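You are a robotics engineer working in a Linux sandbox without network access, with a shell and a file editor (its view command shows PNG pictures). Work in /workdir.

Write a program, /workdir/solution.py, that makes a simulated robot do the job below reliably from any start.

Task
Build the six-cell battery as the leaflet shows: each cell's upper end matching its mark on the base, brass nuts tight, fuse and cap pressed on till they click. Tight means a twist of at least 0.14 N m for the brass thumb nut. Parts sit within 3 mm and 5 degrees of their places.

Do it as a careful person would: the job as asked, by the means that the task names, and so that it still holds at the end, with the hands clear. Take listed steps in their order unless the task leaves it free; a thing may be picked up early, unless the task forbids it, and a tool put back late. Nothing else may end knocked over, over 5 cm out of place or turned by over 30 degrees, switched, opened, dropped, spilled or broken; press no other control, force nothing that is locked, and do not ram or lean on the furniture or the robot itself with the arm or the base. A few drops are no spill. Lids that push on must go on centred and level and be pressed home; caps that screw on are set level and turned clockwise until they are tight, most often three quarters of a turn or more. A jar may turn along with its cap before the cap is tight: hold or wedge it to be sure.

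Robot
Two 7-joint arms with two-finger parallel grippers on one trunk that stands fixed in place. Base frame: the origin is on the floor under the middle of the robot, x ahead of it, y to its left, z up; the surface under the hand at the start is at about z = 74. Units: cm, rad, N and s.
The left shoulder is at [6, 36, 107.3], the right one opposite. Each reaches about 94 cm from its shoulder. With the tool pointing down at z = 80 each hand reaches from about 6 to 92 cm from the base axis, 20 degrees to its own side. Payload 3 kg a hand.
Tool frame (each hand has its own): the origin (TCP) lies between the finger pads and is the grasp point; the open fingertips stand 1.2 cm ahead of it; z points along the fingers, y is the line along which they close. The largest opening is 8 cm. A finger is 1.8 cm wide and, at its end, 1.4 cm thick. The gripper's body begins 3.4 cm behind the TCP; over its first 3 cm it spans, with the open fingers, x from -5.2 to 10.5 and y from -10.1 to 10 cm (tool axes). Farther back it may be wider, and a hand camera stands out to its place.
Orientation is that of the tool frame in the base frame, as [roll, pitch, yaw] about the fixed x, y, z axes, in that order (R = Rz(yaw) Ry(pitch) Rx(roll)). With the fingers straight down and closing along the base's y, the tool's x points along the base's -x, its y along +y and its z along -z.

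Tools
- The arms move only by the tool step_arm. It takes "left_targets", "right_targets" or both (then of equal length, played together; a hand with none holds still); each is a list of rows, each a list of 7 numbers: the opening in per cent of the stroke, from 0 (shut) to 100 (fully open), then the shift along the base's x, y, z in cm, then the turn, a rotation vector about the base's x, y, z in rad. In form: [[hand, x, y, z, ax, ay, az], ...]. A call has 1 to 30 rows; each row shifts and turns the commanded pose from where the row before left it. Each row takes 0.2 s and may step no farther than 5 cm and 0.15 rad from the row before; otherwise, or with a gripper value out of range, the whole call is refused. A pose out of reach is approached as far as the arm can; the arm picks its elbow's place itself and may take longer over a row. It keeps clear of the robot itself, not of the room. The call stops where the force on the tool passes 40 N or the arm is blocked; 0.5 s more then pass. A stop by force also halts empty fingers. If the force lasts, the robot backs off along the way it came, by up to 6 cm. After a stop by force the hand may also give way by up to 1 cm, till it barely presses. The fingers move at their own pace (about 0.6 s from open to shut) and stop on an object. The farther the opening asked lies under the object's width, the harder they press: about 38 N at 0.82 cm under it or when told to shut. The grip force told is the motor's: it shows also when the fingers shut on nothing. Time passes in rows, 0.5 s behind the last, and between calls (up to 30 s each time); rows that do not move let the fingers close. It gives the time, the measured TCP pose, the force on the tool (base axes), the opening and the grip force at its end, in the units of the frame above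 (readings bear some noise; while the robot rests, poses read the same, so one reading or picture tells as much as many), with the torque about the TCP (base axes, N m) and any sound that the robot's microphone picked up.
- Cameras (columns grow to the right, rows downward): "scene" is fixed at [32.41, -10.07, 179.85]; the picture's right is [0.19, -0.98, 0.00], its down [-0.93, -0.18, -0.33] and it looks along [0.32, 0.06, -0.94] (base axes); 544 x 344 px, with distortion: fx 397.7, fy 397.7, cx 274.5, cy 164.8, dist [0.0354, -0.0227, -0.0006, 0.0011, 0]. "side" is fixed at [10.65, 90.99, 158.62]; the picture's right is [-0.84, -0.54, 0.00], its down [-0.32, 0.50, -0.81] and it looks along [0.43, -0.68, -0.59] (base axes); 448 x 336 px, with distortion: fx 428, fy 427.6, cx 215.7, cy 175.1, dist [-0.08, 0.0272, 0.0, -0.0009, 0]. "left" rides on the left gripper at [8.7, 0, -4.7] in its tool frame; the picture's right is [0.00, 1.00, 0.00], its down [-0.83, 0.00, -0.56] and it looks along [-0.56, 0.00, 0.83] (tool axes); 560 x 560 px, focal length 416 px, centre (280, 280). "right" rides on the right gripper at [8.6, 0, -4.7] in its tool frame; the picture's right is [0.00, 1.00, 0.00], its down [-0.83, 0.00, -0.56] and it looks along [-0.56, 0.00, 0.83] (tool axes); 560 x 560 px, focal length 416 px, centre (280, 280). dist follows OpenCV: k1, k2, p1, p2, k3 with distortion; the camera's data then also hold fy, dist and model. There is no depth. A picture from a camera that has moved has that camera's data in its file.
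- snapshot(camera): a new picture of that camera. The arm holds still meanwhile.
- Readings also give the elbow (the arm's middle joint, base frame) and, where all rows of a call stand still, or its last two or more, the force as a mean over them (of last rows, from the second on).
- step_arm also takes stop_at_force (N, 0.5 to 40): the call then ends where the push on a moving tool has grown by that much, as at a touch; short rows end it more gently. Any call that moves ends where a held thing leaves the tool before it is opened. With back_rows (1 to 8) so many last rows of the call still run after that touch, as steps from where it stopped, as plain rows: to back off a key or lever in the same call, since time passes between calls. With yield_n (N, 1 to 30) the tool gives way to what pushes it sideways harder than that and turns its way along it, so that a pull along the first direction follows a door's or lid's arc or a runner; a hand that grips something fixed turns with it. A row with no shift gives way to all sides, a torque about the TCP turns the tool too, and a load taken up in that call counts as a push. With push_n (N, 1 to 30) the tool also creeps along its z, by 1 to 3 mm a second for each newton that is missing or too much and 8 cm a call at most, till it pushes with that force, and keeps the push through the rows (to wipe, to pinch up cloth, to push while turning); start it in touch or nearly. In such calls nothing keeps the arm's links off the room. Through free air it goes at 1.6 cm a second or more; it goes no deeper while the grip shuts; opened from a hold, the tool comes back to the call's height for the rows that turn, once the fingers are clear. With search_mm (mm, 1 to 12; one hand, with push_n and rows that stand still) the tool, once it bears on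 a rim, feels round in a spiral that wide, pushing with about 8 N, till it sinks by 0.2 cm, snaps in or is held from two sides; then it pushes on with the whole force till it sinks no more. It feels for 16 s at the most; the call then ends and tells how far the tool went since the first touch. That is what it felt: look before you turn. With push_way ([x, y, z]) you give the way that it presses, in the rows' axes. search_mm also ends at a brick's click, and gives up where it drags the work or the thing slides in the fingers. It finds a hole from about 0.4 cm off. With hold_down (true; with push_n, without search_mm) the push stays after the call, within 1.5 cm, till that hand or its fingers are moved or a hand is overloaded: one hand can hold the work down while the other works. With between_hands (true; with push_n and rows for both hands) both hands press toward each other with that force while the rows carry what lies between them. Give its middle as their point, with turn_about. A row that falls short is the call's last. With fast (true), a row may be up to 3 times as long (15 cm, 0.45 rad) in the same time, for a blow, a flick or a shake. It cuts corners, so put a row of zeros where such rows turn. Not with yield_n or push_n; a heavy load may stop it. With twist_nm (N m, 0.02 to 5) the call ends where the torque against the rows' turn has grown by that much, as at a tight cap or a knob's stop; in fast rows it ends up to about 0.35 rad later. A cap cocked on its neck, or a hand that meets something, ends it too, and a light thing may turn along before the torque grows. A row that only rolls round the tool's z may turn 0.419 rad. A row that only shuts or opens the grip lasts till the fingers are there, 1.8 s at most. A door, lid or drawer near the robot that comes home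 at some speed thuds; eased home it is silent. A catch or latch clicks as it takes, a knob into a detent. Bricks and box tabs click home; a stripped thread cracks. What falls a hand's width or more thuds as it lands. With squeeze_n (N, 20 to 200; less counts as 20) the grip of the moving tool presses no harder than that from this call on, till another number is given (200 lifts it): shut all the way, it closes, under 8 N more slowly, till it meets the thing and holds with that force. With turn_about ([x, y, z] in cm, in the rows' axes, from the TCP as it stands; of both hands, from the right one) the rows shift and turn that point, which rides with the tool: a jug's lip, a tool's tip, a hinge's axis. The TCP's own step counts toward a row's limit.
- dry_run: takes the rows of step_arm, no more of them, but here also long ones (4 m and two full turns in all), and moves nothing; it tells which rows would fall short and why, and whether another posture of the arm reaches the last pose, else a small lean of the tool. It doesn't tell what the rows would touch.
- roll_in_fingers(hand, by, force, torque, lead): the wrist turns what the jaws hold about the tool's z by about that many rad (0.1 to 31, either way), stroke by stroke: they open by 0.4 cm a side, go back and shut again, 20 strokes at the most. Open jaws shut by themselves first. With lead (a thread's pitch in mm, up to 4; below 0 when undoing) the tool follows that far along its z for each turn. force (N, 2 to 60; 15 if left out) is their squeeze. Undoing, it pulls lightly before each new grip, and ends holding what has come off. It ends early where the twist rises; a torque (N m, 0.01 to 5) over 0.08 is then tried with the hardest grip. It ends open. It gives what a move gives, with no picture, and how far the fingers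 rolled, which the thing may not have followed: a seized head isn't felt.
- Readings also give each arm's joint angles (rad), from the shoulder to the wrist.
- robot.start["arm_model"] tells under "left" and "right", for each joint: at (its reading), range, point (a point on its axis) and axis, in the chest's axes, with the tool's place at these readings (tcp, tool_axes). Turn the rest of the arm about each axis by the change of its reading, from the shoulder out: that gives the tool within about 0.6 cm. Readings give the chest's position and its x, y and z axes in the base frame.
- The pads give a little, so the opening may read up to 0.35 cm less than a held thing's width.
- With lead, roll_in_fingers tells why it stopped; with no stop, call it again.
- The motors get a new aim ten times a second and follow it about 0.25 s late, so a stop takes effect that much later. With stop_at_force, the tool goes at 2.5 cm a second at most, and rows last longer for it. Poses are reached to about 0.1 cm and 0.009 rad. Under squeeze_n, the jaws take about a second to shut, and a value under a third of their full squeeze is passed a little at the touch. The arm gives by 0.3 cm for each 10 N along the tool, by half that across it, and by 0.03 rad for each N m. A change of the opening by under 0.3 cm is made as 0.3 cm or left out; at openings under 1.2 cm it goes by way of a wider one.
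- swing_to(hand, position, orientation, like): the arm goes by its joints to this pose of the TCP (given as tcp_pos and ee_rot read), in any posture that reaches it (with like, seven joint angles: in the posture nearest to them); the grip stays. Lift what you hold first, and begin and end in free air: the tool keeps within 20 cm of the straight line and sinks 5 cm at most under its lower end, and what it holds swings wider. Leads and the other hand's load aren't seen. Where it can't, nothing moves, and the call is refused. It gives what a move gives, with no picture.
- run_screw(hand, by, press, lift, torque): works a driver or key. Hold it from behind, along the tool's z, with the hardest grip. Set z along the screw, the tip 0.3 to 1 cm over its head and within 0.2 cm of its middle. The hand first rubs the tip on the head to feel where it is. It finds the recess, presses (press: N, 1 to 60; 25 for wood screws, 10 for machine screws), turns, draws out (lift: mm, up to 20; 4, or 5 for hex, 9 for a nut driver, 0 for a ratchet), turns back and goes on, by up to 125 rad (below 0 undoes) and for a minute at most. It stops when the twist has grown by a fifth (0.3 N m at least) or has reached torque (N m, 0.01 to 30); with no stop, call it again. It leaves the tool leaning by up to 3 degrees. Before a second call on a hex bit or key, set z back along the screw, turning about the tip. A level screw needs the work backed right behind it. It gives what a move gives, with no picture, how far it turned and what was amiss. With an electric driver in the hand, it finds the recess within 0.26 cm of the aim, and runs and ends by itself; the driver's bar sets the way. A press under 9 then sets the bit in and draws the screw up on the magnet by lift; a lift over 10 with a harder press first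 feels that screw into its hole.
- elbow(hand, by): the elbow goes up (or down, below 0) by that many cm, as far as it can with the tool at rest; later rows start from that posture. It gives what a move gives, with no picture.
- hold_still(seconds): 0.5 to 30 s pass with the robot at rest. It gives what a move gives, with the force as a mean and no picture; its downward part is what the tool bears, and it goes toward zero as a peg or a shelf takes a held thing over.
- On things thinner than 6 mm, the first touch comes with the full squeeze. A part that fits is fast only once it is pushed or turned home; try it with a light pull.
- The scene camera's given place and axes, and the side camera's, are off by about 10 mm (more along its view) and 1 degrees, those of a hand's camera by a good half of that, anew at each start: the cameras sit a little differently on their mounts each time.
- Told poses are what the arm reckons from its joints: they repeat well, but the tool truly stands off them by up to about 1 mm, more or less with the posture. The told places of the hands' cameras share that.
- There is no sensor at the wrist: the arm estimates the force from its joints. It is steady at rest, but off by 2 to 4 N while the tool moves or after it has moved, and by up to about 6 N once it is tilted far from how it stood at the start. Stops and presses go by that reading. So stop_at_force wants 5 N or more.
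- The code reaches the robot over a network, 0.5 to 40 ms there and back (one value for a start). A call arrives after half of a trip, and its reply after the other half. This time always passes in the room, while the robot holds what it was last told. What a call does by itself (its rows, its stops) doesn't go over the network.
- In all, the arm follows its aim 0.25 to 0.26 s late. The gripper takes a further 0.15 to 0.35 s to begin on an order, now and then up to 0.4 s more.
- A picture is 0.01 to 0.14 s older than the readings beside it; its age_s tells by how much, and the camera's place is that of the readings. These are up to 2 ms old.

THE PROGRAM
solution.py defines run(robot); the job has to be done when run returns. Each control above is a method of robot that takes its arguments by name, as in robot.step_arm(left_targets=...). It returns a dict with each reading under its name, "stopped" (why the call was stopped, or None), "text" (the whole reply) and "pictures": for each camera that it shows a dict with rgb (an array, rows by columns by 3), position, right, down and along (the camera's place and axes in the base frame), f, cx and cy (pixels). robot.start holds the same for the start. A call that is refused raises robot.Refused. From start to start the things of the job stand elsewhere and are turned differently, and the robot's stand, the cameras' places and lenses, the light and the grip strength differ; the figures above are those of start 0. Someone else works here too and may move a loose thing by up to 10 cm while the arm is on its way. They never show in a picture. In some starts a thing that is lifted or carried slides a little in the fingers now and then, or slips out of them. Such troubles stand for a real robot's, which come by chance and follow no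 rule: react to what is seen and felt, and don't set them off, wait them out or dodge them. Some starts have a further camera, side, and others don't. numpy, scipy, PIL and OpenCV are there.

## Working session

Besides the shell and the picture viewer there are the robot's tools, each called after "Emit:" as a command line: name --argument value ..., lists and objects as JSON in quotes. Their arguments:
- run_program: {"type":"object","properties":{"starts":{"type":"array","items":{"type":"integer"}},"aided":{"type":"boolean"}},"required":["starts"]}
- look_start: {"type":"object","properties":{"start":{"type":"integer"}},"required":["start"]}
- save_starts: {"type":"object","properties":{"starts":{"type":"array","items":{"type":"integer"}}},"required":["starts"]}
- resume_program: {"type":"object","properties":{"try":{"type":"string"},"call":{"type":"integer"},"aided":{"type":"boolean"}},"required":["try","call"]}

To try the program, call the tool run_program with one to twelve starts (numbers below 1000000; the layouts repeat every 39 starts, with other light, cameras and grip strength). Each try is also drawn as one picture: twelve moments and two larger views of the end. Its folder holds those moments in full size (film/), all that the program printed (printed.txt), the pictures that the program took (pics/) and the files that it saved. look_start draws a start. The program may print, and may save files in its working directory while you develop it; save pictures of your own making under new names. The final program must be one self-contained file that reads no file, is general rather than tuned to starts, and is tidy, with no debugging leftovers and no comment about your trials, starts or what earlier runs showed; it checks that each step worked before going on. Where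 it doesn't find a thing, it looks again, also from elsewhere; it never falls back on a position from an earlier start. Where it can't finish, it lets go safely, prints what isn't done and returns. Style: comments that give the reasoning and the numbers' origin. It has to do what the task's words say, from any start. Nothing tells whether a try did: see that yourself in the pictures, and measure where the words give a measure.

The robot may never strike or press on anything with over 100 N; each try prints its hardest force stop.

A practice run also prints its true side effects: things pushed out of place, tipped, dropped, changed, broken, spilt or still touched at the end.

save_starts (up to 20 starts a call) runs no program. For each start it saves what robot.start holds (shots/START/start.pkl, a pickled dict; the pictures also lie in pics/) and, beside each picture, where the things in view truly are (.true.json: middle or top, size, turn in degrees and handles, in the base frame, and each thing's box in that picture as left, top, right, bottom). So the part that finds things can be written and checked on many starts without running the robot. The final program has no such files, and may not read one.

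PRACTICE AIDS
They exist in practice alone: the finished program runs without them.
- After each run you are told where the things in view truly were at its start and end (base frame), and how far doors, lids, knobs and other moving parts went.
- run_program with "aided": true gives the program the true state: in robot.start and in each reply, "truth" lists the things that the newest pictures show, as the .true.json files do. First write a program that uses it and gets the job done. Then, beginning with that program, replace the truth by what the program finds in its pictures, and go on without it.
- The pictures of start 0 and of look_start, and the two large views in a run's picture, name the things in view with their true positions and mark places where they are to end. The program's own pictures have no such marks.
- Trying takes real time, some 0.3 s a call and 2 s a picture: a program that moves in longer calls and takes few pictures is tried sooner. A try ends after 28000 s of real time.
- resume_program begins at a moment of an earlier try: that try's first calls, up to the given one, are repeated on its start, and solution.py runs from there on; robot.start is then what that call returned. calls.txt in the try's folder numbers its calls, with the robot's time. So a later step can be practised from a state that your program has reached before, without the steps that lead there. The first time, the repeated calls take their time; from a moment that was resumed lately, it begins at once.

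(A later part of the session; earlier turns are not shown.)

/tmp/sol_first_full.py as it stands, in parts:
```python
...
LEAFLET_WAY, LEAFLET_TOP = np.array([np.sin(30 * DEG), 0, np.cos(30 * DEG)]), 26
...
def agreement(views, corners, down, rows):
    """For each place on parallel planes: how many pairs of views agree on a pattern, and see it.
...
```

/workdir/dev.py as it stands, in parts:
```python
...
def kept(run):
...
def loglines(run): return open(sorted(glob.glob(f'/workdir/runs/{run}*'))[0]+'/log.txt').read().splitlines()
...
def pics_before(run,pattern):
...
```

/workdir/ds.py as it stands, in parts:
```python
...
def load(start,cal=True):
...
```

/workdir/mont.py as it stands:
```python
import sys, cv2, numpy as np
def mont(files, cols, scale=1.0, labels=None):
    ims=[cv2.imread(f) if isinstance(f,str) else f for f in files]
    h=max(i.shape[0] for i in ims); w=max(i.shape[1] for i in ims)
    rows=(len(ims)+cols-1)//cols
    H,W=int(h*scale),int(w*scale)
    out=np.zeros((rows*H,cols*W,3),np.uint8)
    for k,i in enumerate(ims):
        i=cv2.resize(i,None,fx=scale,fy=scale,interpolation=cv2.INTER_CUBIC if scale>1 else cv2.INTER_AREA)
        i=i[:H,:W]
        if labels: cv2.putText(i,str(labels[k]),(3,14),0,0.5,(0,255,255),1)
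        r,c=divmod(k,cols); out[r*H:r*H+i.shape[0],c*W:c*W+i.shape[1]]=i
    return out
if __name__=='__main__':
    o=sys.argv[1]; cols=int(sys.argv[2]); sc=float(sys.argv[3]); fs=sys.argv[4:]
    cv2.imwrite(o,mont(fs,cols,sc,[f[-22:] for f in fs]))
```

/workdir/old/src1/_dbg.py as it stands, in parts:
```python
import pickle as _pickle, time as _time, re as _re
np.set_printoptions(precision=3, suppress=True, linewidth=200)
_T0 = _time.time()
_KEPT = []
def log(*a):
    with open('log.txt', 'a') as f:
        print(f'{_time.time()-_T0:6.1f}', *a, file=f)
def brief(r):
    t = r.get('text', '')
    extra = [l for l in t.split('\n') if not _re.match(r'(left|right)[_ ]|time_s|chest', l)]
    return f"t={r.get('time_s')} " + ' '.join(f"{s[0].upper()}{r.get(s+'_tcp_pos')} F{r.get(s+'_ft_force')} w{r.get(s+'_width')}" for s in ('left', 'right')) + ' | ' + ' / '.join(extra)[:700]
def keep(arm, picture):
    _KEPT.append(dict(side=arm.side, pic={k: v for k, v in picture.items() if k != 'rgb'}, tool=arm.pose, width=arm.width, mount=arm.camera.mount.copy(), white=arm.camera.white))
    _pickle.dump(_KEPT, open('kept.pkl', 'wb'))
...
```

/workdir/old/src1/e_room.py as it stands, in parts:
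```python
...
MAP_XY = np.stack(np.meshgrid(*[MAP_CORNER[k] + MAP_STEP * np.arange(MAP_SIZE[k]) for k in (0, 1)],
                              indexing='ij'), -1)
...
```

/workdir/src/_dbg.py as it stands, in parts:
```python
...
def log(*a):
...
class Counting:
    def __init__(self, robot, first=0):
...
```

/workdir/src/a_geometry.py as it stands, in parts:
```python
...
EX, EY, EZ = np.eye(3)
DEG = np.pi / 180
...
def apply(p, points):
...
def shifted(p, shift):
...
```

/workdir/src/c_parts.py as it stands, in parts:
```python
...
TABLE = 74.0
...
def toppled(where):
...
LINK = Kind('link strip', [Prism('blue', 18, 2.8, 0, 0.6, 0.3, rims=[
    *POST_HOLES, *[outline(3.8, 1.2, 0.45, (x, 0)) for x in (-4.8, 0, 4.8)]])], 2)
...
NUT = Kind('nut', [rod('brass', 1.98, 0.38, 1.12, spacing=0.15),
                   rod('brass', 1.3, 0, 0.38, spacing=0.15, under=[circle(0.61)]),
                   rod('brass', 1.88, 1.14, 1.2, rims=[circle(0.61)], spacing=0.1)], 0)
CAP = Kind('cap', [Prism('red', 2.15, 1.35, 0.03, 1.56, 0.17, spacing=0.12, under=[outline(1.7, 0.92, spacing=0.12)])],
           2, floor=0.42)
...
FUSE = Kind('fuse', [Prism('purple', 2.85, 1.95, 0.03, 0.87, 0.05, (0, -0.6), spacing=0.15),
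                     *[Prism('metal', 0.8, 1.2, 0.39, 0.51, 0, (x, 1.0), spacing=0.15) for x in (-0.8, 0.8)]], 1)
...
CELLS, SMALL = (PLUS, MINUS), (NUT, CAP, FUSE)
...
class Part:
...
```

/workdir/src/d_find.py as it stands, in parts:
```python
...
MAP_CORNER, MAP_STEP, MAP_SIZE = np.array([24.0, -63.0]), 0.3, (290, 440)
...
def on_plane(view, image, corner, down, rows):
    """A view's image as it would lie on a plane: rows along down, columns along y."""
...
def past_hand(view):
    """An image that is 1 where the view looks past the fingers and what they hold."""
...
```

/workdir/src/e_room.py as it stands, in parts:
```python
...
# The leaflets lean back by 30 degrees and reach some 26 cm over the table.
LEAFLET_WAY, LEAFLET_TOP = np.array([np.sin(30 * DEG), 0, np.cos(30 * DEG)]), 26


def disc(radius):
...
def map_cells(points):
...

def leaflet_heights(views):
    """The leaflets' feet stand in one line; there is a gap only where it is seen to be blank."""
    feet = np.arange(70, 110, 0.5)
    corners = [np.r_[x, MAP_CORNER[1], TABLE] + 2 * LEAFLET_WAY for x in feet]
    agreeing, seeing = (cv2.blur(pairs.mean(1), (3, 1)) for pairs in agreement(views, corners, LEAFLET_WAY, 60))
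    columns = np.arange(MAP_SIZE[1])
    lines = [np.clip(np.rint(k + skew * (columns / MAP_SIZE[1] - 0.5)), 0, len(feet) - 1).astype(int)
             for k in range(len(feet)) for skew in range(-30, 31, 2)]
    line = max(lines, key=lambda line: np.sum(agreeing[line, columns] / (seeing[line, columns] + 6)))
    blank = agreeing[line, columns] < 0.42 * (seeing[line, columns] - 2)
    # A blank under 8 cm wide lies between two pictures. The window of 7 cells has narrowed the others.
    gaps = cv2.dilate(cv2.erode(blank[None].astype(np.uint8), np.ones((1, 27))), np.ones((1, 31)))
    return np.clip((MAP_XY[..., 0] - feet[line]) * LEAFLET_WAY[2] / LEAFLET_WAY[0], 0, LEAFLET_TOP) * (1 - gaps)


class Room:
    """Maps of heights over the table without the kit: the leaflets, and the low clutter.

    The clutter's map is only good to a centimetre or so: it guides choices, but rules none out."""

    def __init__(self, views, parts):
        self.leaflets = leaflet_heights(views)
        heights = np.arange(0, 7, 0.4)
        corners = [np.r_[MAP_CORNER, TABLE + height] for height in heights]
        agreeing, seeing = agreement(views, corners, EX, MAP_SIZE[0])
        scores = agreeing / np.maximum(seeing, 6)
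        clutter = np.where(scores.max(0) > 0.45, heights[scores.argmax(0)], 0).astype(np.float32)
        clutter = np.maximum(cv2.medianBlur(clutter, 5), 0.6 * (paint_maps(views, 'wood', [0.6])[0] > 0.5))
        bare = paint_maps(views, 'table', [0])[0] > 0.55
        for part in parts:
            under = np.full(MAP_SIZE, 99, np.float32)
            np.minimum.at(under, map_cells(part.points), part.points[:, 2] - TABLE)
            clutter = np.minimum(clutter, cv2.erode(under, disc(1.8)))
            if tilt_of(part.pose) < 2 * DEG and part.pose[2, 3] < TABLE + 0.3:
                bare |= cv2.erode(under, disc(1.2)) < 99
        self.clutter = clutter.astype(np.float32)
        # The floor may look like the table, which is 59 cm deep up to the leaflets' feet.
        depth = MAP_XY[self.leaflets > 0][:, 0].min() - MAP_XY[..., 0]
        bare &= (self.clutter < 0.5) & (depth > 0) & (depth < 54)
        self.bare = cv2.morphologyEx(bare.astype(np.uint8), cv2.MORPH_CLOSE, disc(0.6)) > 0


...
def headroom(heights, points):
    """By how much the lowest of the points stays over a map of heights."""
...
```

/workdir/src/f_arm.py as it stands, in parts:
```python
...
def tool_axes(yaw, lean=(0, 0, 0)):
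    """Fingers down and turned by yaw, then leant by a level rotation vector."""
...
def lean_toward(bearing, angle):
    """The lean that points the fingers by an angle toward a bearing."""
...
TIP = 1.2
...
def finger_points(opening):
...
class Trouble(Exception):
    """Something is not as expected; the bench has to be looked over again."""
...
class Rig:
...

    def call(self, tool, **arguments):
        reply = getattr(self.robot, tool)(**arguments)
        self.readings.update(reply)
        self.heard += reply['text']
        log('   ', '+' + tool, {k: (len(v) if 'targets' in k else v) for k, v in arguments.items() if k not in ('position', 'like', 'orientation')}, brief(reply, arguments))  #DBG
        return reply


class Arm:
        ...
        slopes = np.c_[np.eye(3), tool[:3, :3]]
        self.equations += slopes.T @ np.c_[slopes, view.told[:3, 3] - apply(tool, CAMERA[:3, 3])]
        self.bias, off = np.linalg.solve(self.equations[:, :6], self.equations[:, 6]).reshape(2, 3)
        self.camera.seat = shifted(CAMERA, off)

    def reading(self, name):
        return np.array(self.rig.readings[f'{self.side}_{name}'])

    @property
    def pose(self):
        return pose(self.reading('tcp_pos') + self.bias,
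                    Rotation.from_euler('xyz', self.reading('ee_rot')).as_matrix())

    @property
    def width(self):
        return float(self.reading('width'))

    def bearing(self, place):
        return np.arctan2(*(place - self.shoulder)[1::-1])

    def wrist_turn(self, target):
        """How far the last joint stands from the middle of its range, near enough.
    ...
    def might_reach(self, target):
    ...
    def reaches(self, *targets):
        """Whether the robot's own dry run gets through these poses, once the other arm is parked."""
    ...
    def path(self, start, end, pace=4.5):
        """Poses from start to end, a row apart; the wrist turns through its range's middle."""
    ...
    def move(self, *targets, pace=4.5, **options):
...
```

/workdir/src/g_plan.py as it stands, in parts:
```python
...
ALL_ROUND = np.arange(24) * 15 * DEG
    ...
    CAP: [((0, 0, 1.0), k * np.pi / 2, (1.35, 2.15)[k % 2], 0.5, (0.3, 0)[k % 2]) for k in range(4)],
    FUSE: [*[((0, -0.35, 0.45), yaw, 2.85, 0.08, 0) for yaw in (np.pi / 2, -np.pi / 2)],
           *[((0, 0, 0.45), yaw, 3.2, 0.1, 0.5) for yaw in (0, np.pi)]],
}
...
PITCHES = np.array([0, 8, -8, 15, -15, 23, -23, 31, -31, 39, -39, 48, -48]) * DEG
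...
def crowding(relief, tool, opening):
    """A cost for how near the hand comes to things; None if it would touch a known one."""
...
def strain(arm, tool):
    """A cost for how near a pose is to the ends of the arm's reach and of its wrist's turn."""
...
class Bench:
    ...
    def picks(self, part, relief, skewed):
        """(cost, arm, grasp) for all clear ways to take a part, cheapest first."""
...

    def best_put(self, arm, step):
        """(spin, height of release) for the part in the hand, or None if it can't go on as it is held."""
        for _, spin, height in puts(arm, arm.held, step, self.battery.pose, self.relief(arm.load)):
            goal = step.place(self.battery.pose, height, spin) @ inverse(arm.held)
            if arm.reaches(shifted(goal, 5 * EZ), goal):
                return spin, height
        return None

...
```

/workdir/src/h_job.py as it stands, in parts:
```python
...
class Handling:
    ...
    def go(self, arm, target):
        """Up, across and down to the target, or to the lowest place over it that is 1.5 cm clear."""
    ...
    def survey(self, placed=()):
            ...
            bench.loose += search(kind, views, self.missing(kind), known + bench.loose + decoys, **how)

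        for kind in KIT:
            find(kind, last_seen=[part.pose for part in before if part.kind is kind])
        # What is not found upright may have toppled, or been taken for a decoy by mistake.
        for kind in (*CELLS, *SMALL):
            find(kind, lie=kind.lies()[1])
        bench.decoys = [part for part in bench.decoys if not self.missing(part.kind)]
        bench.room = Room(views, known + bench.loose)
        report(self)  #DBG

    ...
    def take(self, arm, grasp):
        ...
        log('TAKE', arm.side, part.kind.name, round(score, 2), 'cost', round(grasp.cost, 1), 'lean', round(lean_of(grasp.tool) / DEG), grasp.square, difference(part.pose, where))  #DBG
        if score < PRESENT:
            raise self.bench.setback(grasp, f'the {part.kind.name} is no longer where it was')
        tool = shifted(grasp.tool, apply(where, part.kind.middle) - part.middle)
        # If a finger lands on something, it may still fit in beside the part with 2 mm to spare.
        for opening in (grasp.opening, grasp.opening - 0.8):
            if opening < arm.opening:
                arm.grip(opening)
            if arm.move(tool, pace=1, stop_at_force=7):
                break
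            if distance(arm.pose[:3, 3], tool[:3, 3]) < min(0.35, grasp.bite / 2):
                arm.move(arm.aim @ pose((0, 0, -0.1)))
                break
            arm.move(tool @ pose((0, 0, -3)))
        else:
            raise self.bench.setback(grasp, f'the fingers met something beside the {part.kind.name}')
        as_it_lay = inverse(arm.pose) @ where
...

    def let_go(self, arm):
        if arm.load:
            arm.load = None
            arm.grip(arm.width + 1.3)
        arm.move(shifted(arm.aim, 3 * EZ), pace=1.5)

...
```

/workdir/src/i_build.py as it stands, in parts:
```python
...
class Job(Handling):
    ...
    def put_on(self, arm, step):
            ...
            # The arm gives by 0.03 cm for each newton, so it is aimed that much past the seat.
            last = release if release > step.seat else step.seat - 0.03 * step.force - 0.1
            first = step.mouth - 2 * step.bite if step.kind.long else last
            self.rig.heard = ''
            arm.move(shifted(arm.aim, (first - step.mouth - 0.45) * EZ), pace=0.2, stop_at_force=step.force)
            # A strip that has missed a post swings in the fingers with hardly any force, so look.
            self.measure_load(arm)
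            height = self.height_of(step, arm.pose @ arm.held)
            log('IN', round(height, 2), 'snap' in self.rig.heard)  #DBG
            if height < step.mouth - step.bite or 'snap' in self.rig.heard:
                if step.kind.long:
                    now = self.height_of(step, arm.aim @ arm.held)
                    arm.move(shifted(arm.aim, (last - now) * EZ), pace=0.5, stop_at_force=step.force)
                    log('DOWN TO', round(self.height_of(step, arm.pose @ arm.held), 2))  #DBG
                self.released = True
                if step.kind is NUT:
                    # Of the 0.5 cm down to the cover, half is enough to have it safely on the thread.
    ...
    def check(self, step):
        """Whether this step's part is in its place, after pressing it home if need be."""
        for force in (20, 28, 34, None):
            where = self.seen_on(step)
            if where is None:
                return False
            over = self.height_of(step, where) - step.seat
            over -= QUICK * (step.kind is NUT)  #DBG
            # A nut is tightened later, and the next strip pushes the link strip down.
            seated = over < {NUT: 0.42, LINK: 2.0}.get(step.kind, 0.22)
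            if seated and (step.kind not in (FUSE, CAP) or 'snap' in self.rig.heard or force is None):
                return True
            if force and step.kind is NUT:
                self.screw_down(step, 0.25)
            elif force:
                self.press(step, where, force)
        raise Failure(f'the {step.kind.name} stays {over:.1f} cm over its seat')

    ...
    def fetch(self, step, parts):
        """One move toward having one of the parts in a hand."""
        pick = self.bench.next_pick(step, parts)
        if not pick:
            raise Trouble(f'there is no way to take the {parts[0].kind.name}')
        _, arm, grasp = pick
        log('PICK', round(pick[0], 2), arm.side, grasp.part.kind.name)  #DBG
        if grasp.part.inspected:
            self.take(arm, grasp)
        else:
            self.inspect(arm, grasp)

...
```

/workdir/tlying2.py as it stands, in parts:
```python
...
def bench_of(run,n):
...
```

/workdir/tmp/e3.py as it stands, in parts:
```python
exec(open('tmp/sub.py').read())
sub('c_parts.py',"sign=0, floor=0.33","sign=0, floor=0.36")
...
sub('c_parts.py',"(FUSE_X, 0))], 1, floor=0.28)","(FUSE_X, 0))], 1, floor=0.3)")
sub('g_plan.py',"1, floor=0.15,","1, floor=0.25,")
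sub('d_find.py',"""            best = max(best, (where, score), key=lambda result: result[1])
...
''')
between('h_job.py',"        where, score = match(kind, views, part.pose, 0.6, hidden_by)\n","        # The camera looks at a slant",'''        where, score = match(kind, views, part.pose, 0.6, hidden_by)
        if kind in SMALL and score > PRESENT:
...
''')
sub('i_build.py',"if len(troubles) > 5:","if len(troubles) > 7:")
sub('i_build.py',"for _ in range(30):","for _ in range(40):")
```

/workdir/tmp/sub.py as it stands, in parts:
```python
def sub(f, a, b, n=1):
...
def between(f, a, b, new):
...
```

View /workdir/pics/a.png

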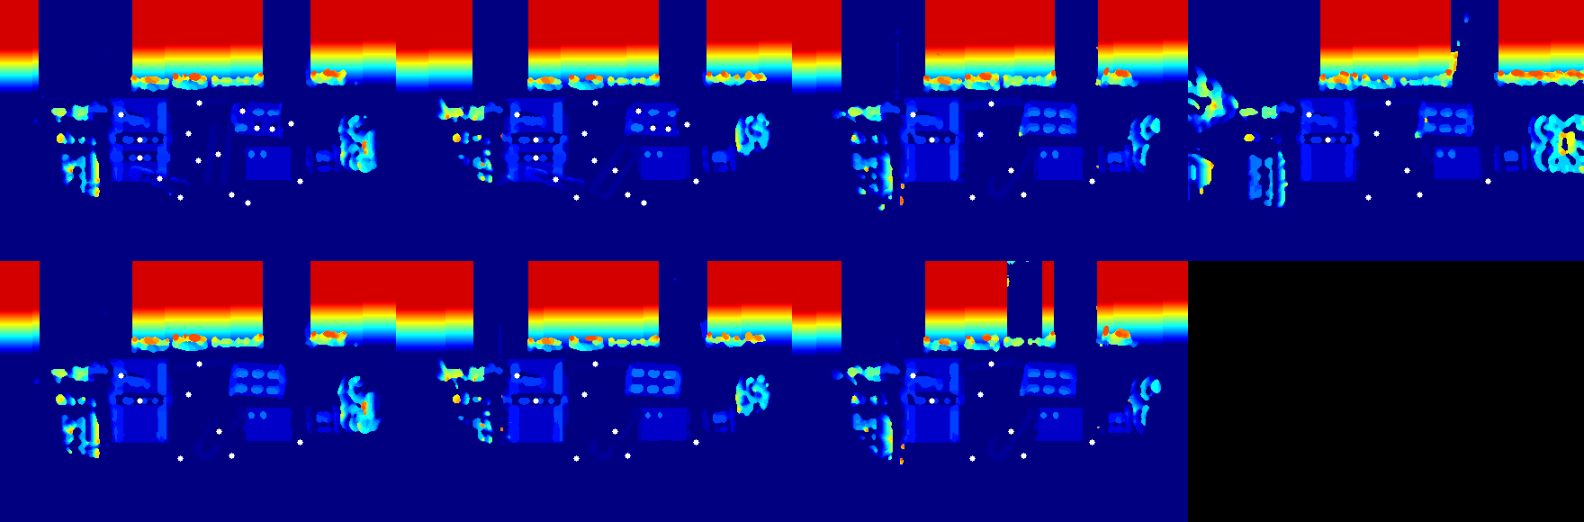

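```bash
cd /workdir && PYTHONPATH=$PYTHONPATH:/workdir python3 - <<'E'
from dev import *
V=kept('040_start116')
ims=[V[k].rgb[:,:,::-1].copy() for k in (237,238,239)]
ims.append(cv2.resize(cv2.imread(glob.glob('shots/38/pics/*scene.png')[0]),(885,560)))
cv2.imwrite('pics/b.png',cv2.resize(np.hstack(ims),None,fx=0.7,fy=0.7))
E
```

```text
(no output)
```

View /workdir/pics/b.png

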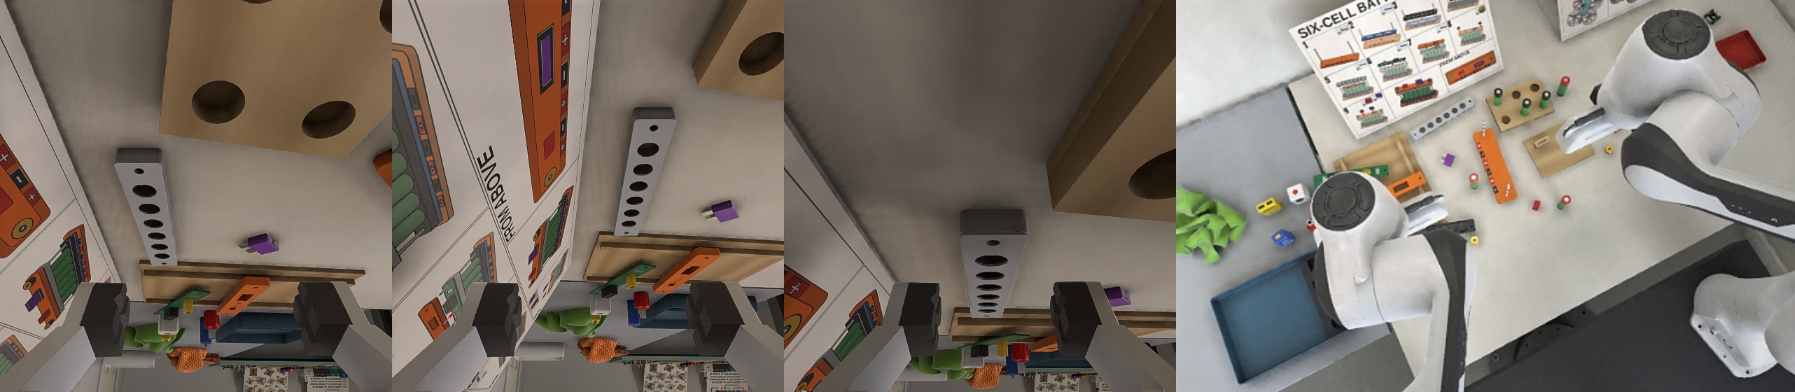

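```bash
cd /workdir && cat > tmp/v9.py <<'E'
from tlying2 import *
run=sys.argv[1]; V=kept(run); L=loglines(run); 
ends=[k for k,l in pics_before(run,' SURVEYED')]; print(ends)
rows=[]
for j,e in list(enumerate(ends)):
    if j not in eval(sys.argv[2]): continue
    views=V[:18] if j==0 else V[e-17:e+1]
    B=pickle.load(open(f'runs/{run}/bench{j+1}.pkl','rb')); Lf=B['room']['leaflets']
    foot=MAP_CORNER[0]+MAP_STEP*np.argmax(Lf[:,220]>0)
    corner=np.r_[foot,MAP_CORNER[1],TABLE]-2*LEAFLET_WAY; S=0;N=0
    for v in views:
        f=past_hand(v); lay=on_plane(v,np.dstack([v.rgb/v.camera.white*f[...,None],f]).astype(np.float32),corner,LEAFLET_WAY,90); S=S+lay
    im=np.clip(S[...,:3]/np.maximum(S[...,3:],0.01)*170,0,255).astype(np.uint8)[::-1,:,::-1].copy()
    im[-4:,Lf[-1]>0]=(0,0,255)
    a,s=(cv2.blur(p.mean(1),(3,1)) for p in agreement(views,[np.r_[foot,MAP_CORNER[1],TABLE]+2*LEAFLET_WAY],LEAFLET_WAY,60))
    g=np.full((50,440,3),255,np.uint8); r=a[0]/np.maximum(s[0]-2,1e-3)
    for c in range(440): g[int(49-np.clip(r[c],0,1)*49),c]=0; g[int(49-np.clip(s[0][c]/60,0,1)*49),c]=(255,0,0)
    g[int(49-0.42*49),::3]=(0,0,255)
    rows.append(cv2.resize(np.vstack([im,g])[:,::-1],None,fx=2,fy=2))
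cv2.imwrite('pics/a.png',mont(rows,2,1))
E
PYTHONPATH=$PYTHONPATH:/workdir python3 tmp/v9.py 040_start116 "(0,1,2,3,5,6)"
```

```text
[31, 52, 160, 178, 196, 216, 236]
```

View /workdir/pics/a.png

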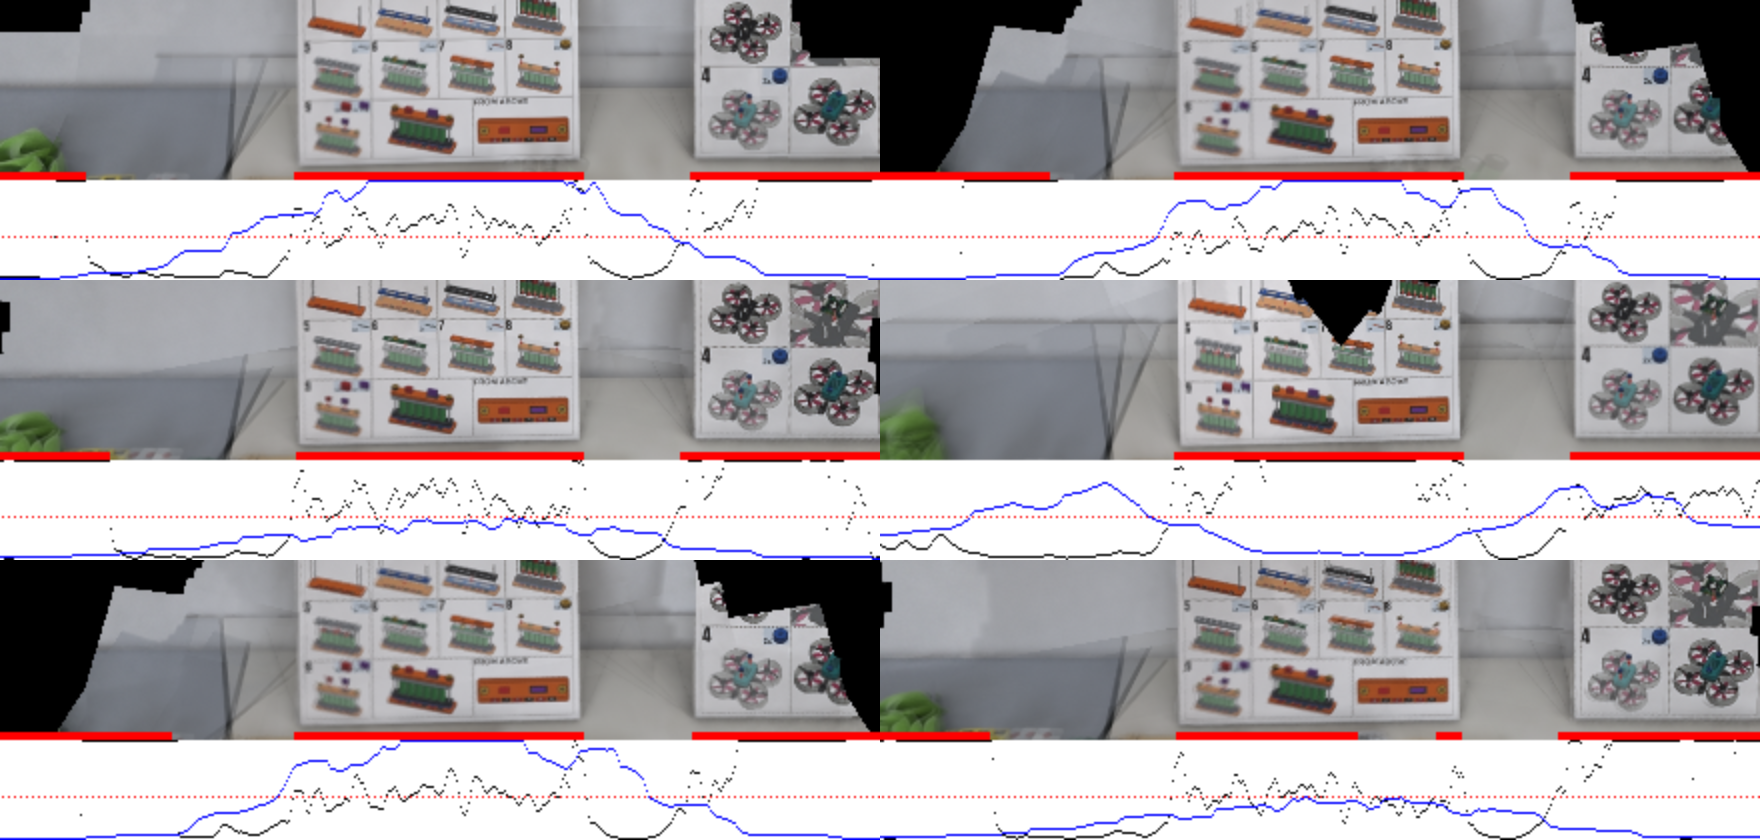

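```bash
cd /workdir && cat > tmp/leafstat.py <<'E'
from tlying2 import *
out=[]
for d in sorted(glob.glob('runs/039*')+glob.glob('runs/040*'))[int(sys.argv[1])::2]:
    run=os.path.basename(d); V=kept(run); ends=[k for k,l in pics_before(run,' SURVEYED')]
    for j,e in enumerate(ends[:4]):
        views=V[:18] if j==0 else V[e-17:e+1]
        feet=np.arange(70,110,0.5); corners=[np.r_[x,MAP_CORNER[1],TABLE]+2*LEAFLET_WAY for x in feet]
        a,s=(cv2.blur(p.mean(1),(3,1)) for p in agreement(views,corners,LEAFLET_WAY,60))
        out.append((run,j,a,s))
    del V
pickle.dump(out,open(f'tmp/leaf{sys.argv[1]}.pkl','wb'))
E
export PYTHONPATH=$PYTHONPATH:/workdir; time (python3 tmp/leafstat.py 0 & python3 tmp/leafstat.py 1; wait); cat > tmp/leafplot.py <<'E'
from dev import *
R=sorted(pickle.load(open('tmp/leaf0.pkl','rb'))+pickle.load(open('tmp/leaf1.pkl','rb')),key=lambda r:r[:2]); ims=[];labs=[]
columns=np.arange(440); feet=np.arange(70,110,0.5)
lines=[np.clip(np.rint(k+skew*(columns/440-0.5)),0,len(feet)-1).astype(int) for k in range(len(feet)) for skew in range(-30,31,2)]
for run,j,A,S in R:
    if j: continue
    line=max(lines,key=lambda line:np.sum(A[line,columns]/(S[line,columns]+6))); a,s=A[line,columns],S[line,columns]
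    g=np.full((100,440,3),255,np.uint8); r=a/np.maximum(s-2,1e-3); g[0]=128
    m=cv2.blur(np.clip(r,0,1)[None],(27,1))[0]
    for c in range(440): g[int(99-np.clip(r[c],0,1)*99),c]=0; g[int(99-np.clip(s[c]/60,0,1)*99),c]=(255,0,0); g[int(99-m[c]*99),c]=(0,160,0)
    g[int(99-0.42*99),::3]=(0,0,255); g[int(99-0.25*99),::6]=(0,0,255); ims.append(g); labs.append(run[-3:])
cv2.imwrite('pics/a.png',mont(ims,4,1,labs))
E
python3 tmp/leafplot.py
```

```text
real	1m22.638s
user	2m26.009s
sys	0m3.961s
```

View /workdir/pics/a.png

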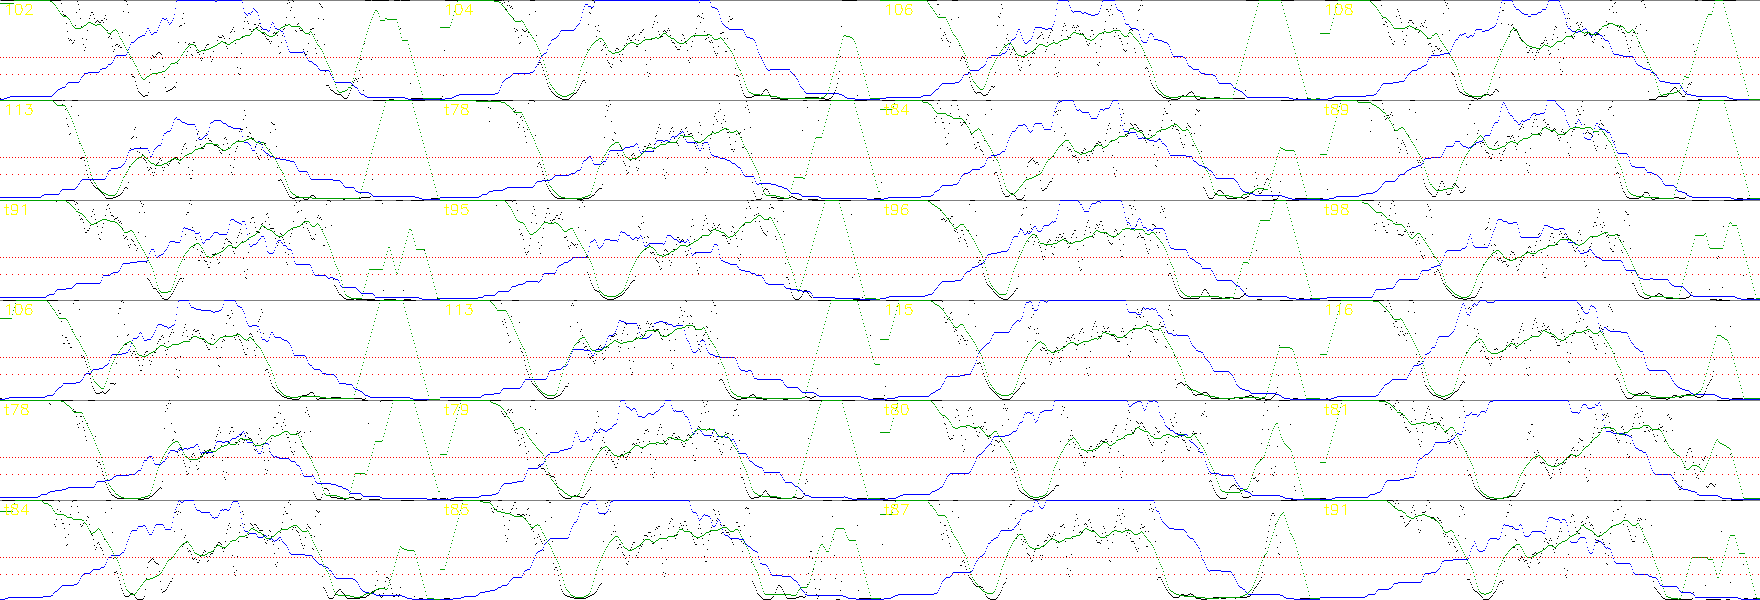

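```bash
cd /workdir && head -20 src/a_geometry.py; cat > tmp/leafplot.py <<'E'
from dev import *
from scipy import ndimage
R=sorted(pickle.load(open('tmp/leaf0.pkl','rb'))+pickle.load(open('tmp/leaf1.pkl','rb')),key=lambda r:r[:2]); rows=[]
columns=np.arange(440); feet=np.arange(70,110,0.5)
lines=[np.clip(np.rint(k+skew*(columns/440-0.5)),0,len(feet)-1).astype(int) for k in range(len(feet)) for skew in range(-30,31,2)]
for run,j,A,S in R:
    line=max(lines,key=lambda line:np.sum(A[line,columns]/(S[line,columns]+6))); a,s=A[line,columns],S[line,columns]
    old=cv2.dilate(cv2.erode((a<0.42*(s-2))[None].astype(np.uint8),np.ones((1,27))),np.ones((1,31)))[0]>0
    new=ndimage.binary_dilation(ndimage.binary_propagation(ndimage.binary_erosion(a<0.2*(s-2),iterations=4),mask=a<0.42*(s-2)),iterations=2)
    g=np.zeros((9,440,3),np.uint8); g[:,old,2]=255; g[:,new,1]=255
    if j==0: g[:2]=255
    rows.append(g)
cv2.imwrite('pics/a.png',cv2.resize(np.vstack(rows),None,fx=2,fy=1,interpolation=0))
E
PYTHONPATH=$PYTHONPATH:/workdir python3 tmp/leafplot.py
```

```text
import copy
import itertools

import cv2
import numpy as np
from scipy.spatial import ConvexHull, cKDTree
from scipy.spatial.transform import Rotation

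# ---------------------------------------------------------------------------
# Geometry. Lengths are in cm, angles in rad, poses are 4 x 4 matrices.
# ---------------------------------------------------------------------------

EX, EY, EZ = np.eye(3)
DEG = np.pi / 180


def unit(v):
    return v / np.maximum(np.linalg.norm(v, axis=-1, keepdims=True), 1e-12)
```

View /workdir/pics/a.png

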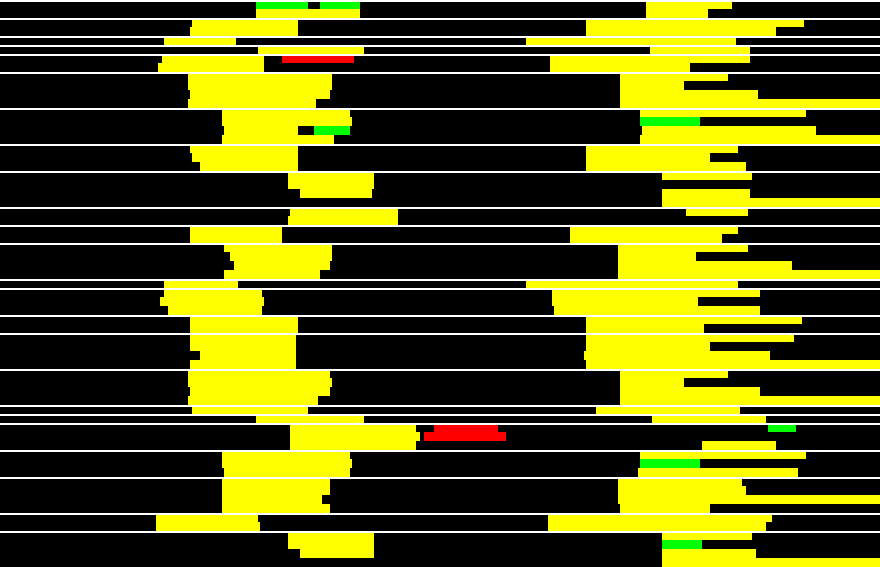

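```bash
cd /workdir && cat > tmp/e.py <<'E'
exec(open('tmp/sub.py').read())
sub('a_geometry.py','from scipy.spatial import ConvexHull','from scipy import ndimage\nfrom scipy.spatial import ConvexHull')
between('e_room.py','def leaflet_heights(views):','class Room:','''def leaflet_pairs(views):
    """The agreement in each upright band of the planes that the leaflets might stand in."""
    corners = [np.r_[x, MAP_CORNER[1], TABLE] + 2 * LEAFLET_WAY for x in LEAFLET_FEET]
    return np.array([cv2.blur(pairs.mean(1), (3, 1)) for pairs in agreement(views, corners, LEAFLET_WAY, 60)])


def leaflet_heights(pairs):
    """The leaflets' feet stand in one line; there is a gap only where it is seen to be blank."""
    columns, last = np.arange(MAP_SIZE[1]), len(LEAFLET_FEET) - 1
    lines = [np.clip(np.rint(k + skew * (columns / MAP_SIZE[1] - 0.5)), 0, last).astype(int)
             for k in range(last + 1) for skew in range(-30, 31, 2)]
    line = max(lines, key=lambda line: np.sum(pairs[0, line, columns] / (pairs[1, line, columns] + 6)))
    agreeing, seeing = pairs[:, line, columns]
    # On print, 0.3 to 0.7 of the pairs agree. A gap has under 0.2 for 2.7 cm, and ends where the print begins.
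    blank, faint = (agreeing < share * (seeing - 2) for share in (0.2, 0.42))
    gaps = ndimage.binary_propagation(ndimage.binary_erosion(blank, iterations=4), mask=faint)
    heights = (MAP_XY[..., 0] - LEAFLET_FEET[line]) * LEAFLET_WAY[2] / LEAFLET_WAY[0]
    # The window of 7 cells has narrowed the gaps.
    return np.clip(heights, 0, LEAFLET_TOP) * ~ndimage.binary_dilation(gaps, iterations=2)


''')
sub('e_room.py','''np.cos(30 * DEG)]), 26
''','''np.cos(30 * DEG)]), 26
LEAFLET_FEET = np.arange(70, 110, 0.5)
''')
sub('e_room.py','''    def __init__(self, views, parts):
        self.leaflets = leaflet_heights(views)
''','''    def __init__(self, views, parts, before=None):
        # The leaflets stay where they are, so each survey adds to what is known of them.
        self.pairs = leaflet_pairs(views) + (before.pairs if before else 0)
        self.leaflets = leaflet_heights(self.pairs)
''')
sub('h_job.py','Room(views, known + bench.loose)','Room(views, known + bench.loose, bench.room)')
sub('_dbg.py',"""['room']
    for a, t""","""['room']
    b.room.__dict__.setdefault('pairs', 0)
    for a, t""")
# click
sub('f_arm.py','''    def call(self, tool''','''    @property
    def clicked(self):
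        """Whether a catch has been heard to snap shut, and not to pop open since."""
        return self.heard.rfind('snap') > self.heard.rfind('pop')

    def call(self, tool''')
sub('i_build.py',"'snap' in self.rig.heard","self.rig.clicked",n=0)
sub('i_build.py','''            # A nut is tightened later, and the next strip pushes the link strip down.
            seated = over < {NUT: 0.42, LINK: 2.0}.get(step.kind, 0.22)
            if seated and (step.kind not in (FUSE, CAP) or self.rig.clicked or force is None):
                return True
''','''            # A nut is tightened later, and the next strip pushes the link strip down. A catch takes
            # hold up to 2.5 mm over its seat, and the height is measured to a millimetre or so.
            caught = step.kind in (FUSE, CAP) and self.rig.clicked
            seated = over < {NUT: 0.42, LINK: 2.0}.get(step.kind, 0.36 if caught else 0.22)
            if seated and (caught or step.kind not in (FUSE, CAP) or force is None):
                return True
''')
sub('h_job.py','if arm.move(tool, pace=1, stop_at_force=7):','if arm.move(tool, pace=0.3, stop_at_force=7):')
sub('g_plan.py',"yaw, 2.85, 0.08, 0)","yaw, 2.85, 0.13, 0)")
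sub('g_plan.py',"yaw, 3.2, 0.1, 0.5)","yaw, 3.2, 0.13, 0.5)")
# drag
sub('g_plan.py','''    def best_put(self, arm, step):''','''    def best_drag(self, part):
        """(cost, arm, tool pose, shift) for drawing a part to where it can be taken, or None.

        The shut fingertips bear on its top, so the hand may stand at any turn, and needs no room beside it."""
        if part.kind in CELLS and not toppled(part.pose):
            return None
        relief, points, tips = self.relief(part), part.points, finger_points(0)
        touches = []
        for x, yaw, pitch in itertools.product((0, 5, -5)[:3 if part.kind.long else 1], ALL_ROUND, PITCHES):
            place = apply(part.pose, part.kind.middle + x * EX)
            place[2] = points[np.linalg.norm(points[:, :2] - place[:2], axis=1) < 1.2, 2].max()
            axes = tool_axes(yaw, lean_toward(yaw, pitch))
            tool = pose(place - axes @ (-0.9 * np.sign(pitch), 0, TIP), axes)
            cost = crowding(relief, tool, 0)
            if cost is not None:
                touches += [(cost + abs(pitch) + 0.1 * abs(x) + strain(arm, tool), arm, tool)
                            for arm in self.arms if arm.might_reach(tool)]
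        touches.sort(key=lambda touch: touch[0])
        ways = []
        for bearing, length in itertools.product(ALL_ROUND[::2], (3, 6, 10)):
            shift = length * np.array([np.cos(bearing), np.sin(bearing), 0])
            # Its first centimetre aside, the way has to be no higher than what the part lies on.
            swept = (points[::8] * (1, 1, 0) + np.linspace(shift / length, shift, length)[:, None]).reshape(-1, 3)
            swept[:, 2] = points[:, 2].min() + 0.3
            if headroom(relief.narrow, swept) > 0:
                in_the_way = np.mean(relief.clutter[map_cells(swept)] > swept[:, 2] - TABLE)
                ways.append((0.1 * length + 10 * in_the_way, shift))
        best = np.inf,
        for cost, shift in sorted(ways, key=lambda way: way[0]):
            pick = cost < best[0] - 1 and self.picks(Part(part.kind, shifted(part.pose, shift)), relief, False)
            for more, arm, tool in touches[:40] if pick else ():
                end = shifted(tool, shift)
                if cost + pick[0][0] + more < best[0] and crowding(relief, end, 0) is not None and arm.reaches(tool, end):
                    best = cost + pick[0][0] + more, arm, tool, shift
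        return best if best[0] < np.inf else None

    def best_put(self, arm, step):''')
sub('h_job.py','''    def let_go(self, arm):''','''    def drag(self, arm, tool, shift):
        """Bear on a part with the shut fingertips, and draw it over the table."""
        arm.opening = 0
        self.go(arm, shifted(tool, EZ))
        arm.move(shifted(tool, -0.3 * EZ), pace=0.3, stop_at_force=6)
        arm.move(shifted(arm.aim, shift), pace=0.5, push_n=8, push_way=[0, 0, -1])
        arm.move(shifted(arm.aim, 3 * EZ), pace=1.5)

    def let_go(self, arm):''')
sub('i_build.py','''        if not pick:
            raise Trouble(f'there is no way to take the {parts[0].kind.name}')
''','''        if not pick or pick[0] > 4 * self.bench.DETOUR:
            drag = next(filter(None, map(self.bench.best_drag, parts)), None)
            log('DRAG', pick and pick[0], drag and (drag[0], drag[1].side, drag[2][:3, 3], drag[2][:3, 2], drag[3]))  #DBG
            if drag and (not pick or drag[0] + 3 * self.bench.DETOUR < pick[0]):
                self.stale = True
                return self.drag(*drag[1:])
        if not pick:
            raise Trouble(f'there is no way to take the {parts[0].kind.name}')
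''')
E
python3 tmp/e.py; cat > tmp/t.py <<'E'
from tlying2 import *
b=bench_of('040_start116',[l.split()[2] for l in loglines('040_start116') if ' STATE ' in l and l.split()[3]=='8'][0])
for p in b.loose:
    t=time.time(); d=b.best_drag(p); print(p.kind.name,p.middle,d and (round(d[0],1),d[1].side,d[2][:3,3],d[2][:3,2],d[3]),round(time.time()-t,1))
for pitch in (0.4,-0.4):
    axes=tool_axes(0,lean_toward(0,pitch)); P=finger_points(0)@axes.T; print(pitch,(axes.T@P[P[:,2].argmin()]).round(1))
E
PYTHONPATH=$PYTHONPATH:/workdir python3 tmp/t.py; ls exp | tail -5; cat exp/survey.py | head -20
```

```text
grey holder [76.35   2.301 74.723] (np.float64(1.1), 'left', array([75.433,  2.831, 76.403]), array([ 0.121, -0.07 , -0.99 ]), array([-3.,  0.,  0.])) 0.3
contact board [72.493 28.62  75.643] (np.float64(0.4), 'left', array([72.493, 28.62 , 76.946]), array([ 0.,  0., -1.]), array([3., 0., 0.])) 0.3
cover [64.173 22.247 76.087] (np.float64(0.7), 'left', array([64.173, 22.247, 77.803]), array([ 0.,  0., -1.]), array([3., 0., 0.])) 0.4
nut [ 50.367 -31.279  74.817] (np.float64(0.4), 'right', array([ 50.367, -31.279,  76.49 ]), array([ 0.,  0., -1.]), array([3., 0., 0.])) 0.2
nut [44.976  8.808 74.765] (np.float64(0.6), 'left', array([44.976,  8.808, 76.438]), array([ 0.,  0., -1.]), array([3., 0., 0.])) 0.2
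cap [45.848 -8.306 74.78 ] (np.float64(1.0), 'right', array([45.574, -9.328, 76.613]), array([ 0.036,  0.134, -0.99 ]), array([3., 0., 0.])) 0.1
fuse [65.725  5.61  74.523] (np.float64(0.4), 'left', array([65.725,  5.61 , 76.173]), array([ 0.,  0., -1.]), array([3., 0., 0.])) 0.1
0.4 [0.9 0.  1.2]
-0.4 [-0.9  0.   1.2]
e8.py
e9.py
s2.py
survey.py
topple.py
def camera_at(place, yaw, pitch):
    axes = tool_axes(yaw, lean_toward(yaw, pitch))
    return pose(np.array(place) - axes @ CAMERA[:3, 3], axes)
CORNERS=np.array([(x,y,z) for x in (-2.2,2.2) for y in (-10,10) for z in (-3.4,-9.5)]+[(10.6,0,-5.9),(9.6,0,-4.1),(0,0,1.2),(-5.2,0,-3.7)])
def run(robot):
    rig = Rig(robot)
    arms = [Arm(rig, 'left'), Arm(rig, 'right')]
    truth={}
    for arm in arms[::-1]:
        arm.move(shifted(arm.aim, EZ * max(0, 108 - arm.aim[2, 3])), pose([40, 50 * arm.sign, 110], DOWN))
    for arm in arms:
        for x, y, p in [(36,32,4),(36,18,4),(36,4,4),(46,4,-18),(46,18,-18),(46,32,-18),(62,32,-18),(62,18,-18),(62,4,-18)]:
            if not arm.move(camera_at([x, y * arm.sign, 116], 0, p * DEG)): log('SHORT survey',x,y,p)
            arm.look()
        b=[t for t in robot.snapshot(camera='scene')['truth']+robot.start['truth'] if t['name']=='battery base'][0]
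        c=np.array([*b['centre'][:2],77])
        options=[(0,26),(-24,30),(14,34),(-12,24),(-30,26),(0,36),(-34,34)]
        for k,w in enumerate((-145,-100,-50,0,50,100,145)[::arm.sign]):
            for p,d in options[k%3:]+options[:k%3]:
                yaw=arm.bearing(c)-arm.sign*45*DEG+w*DEG
```

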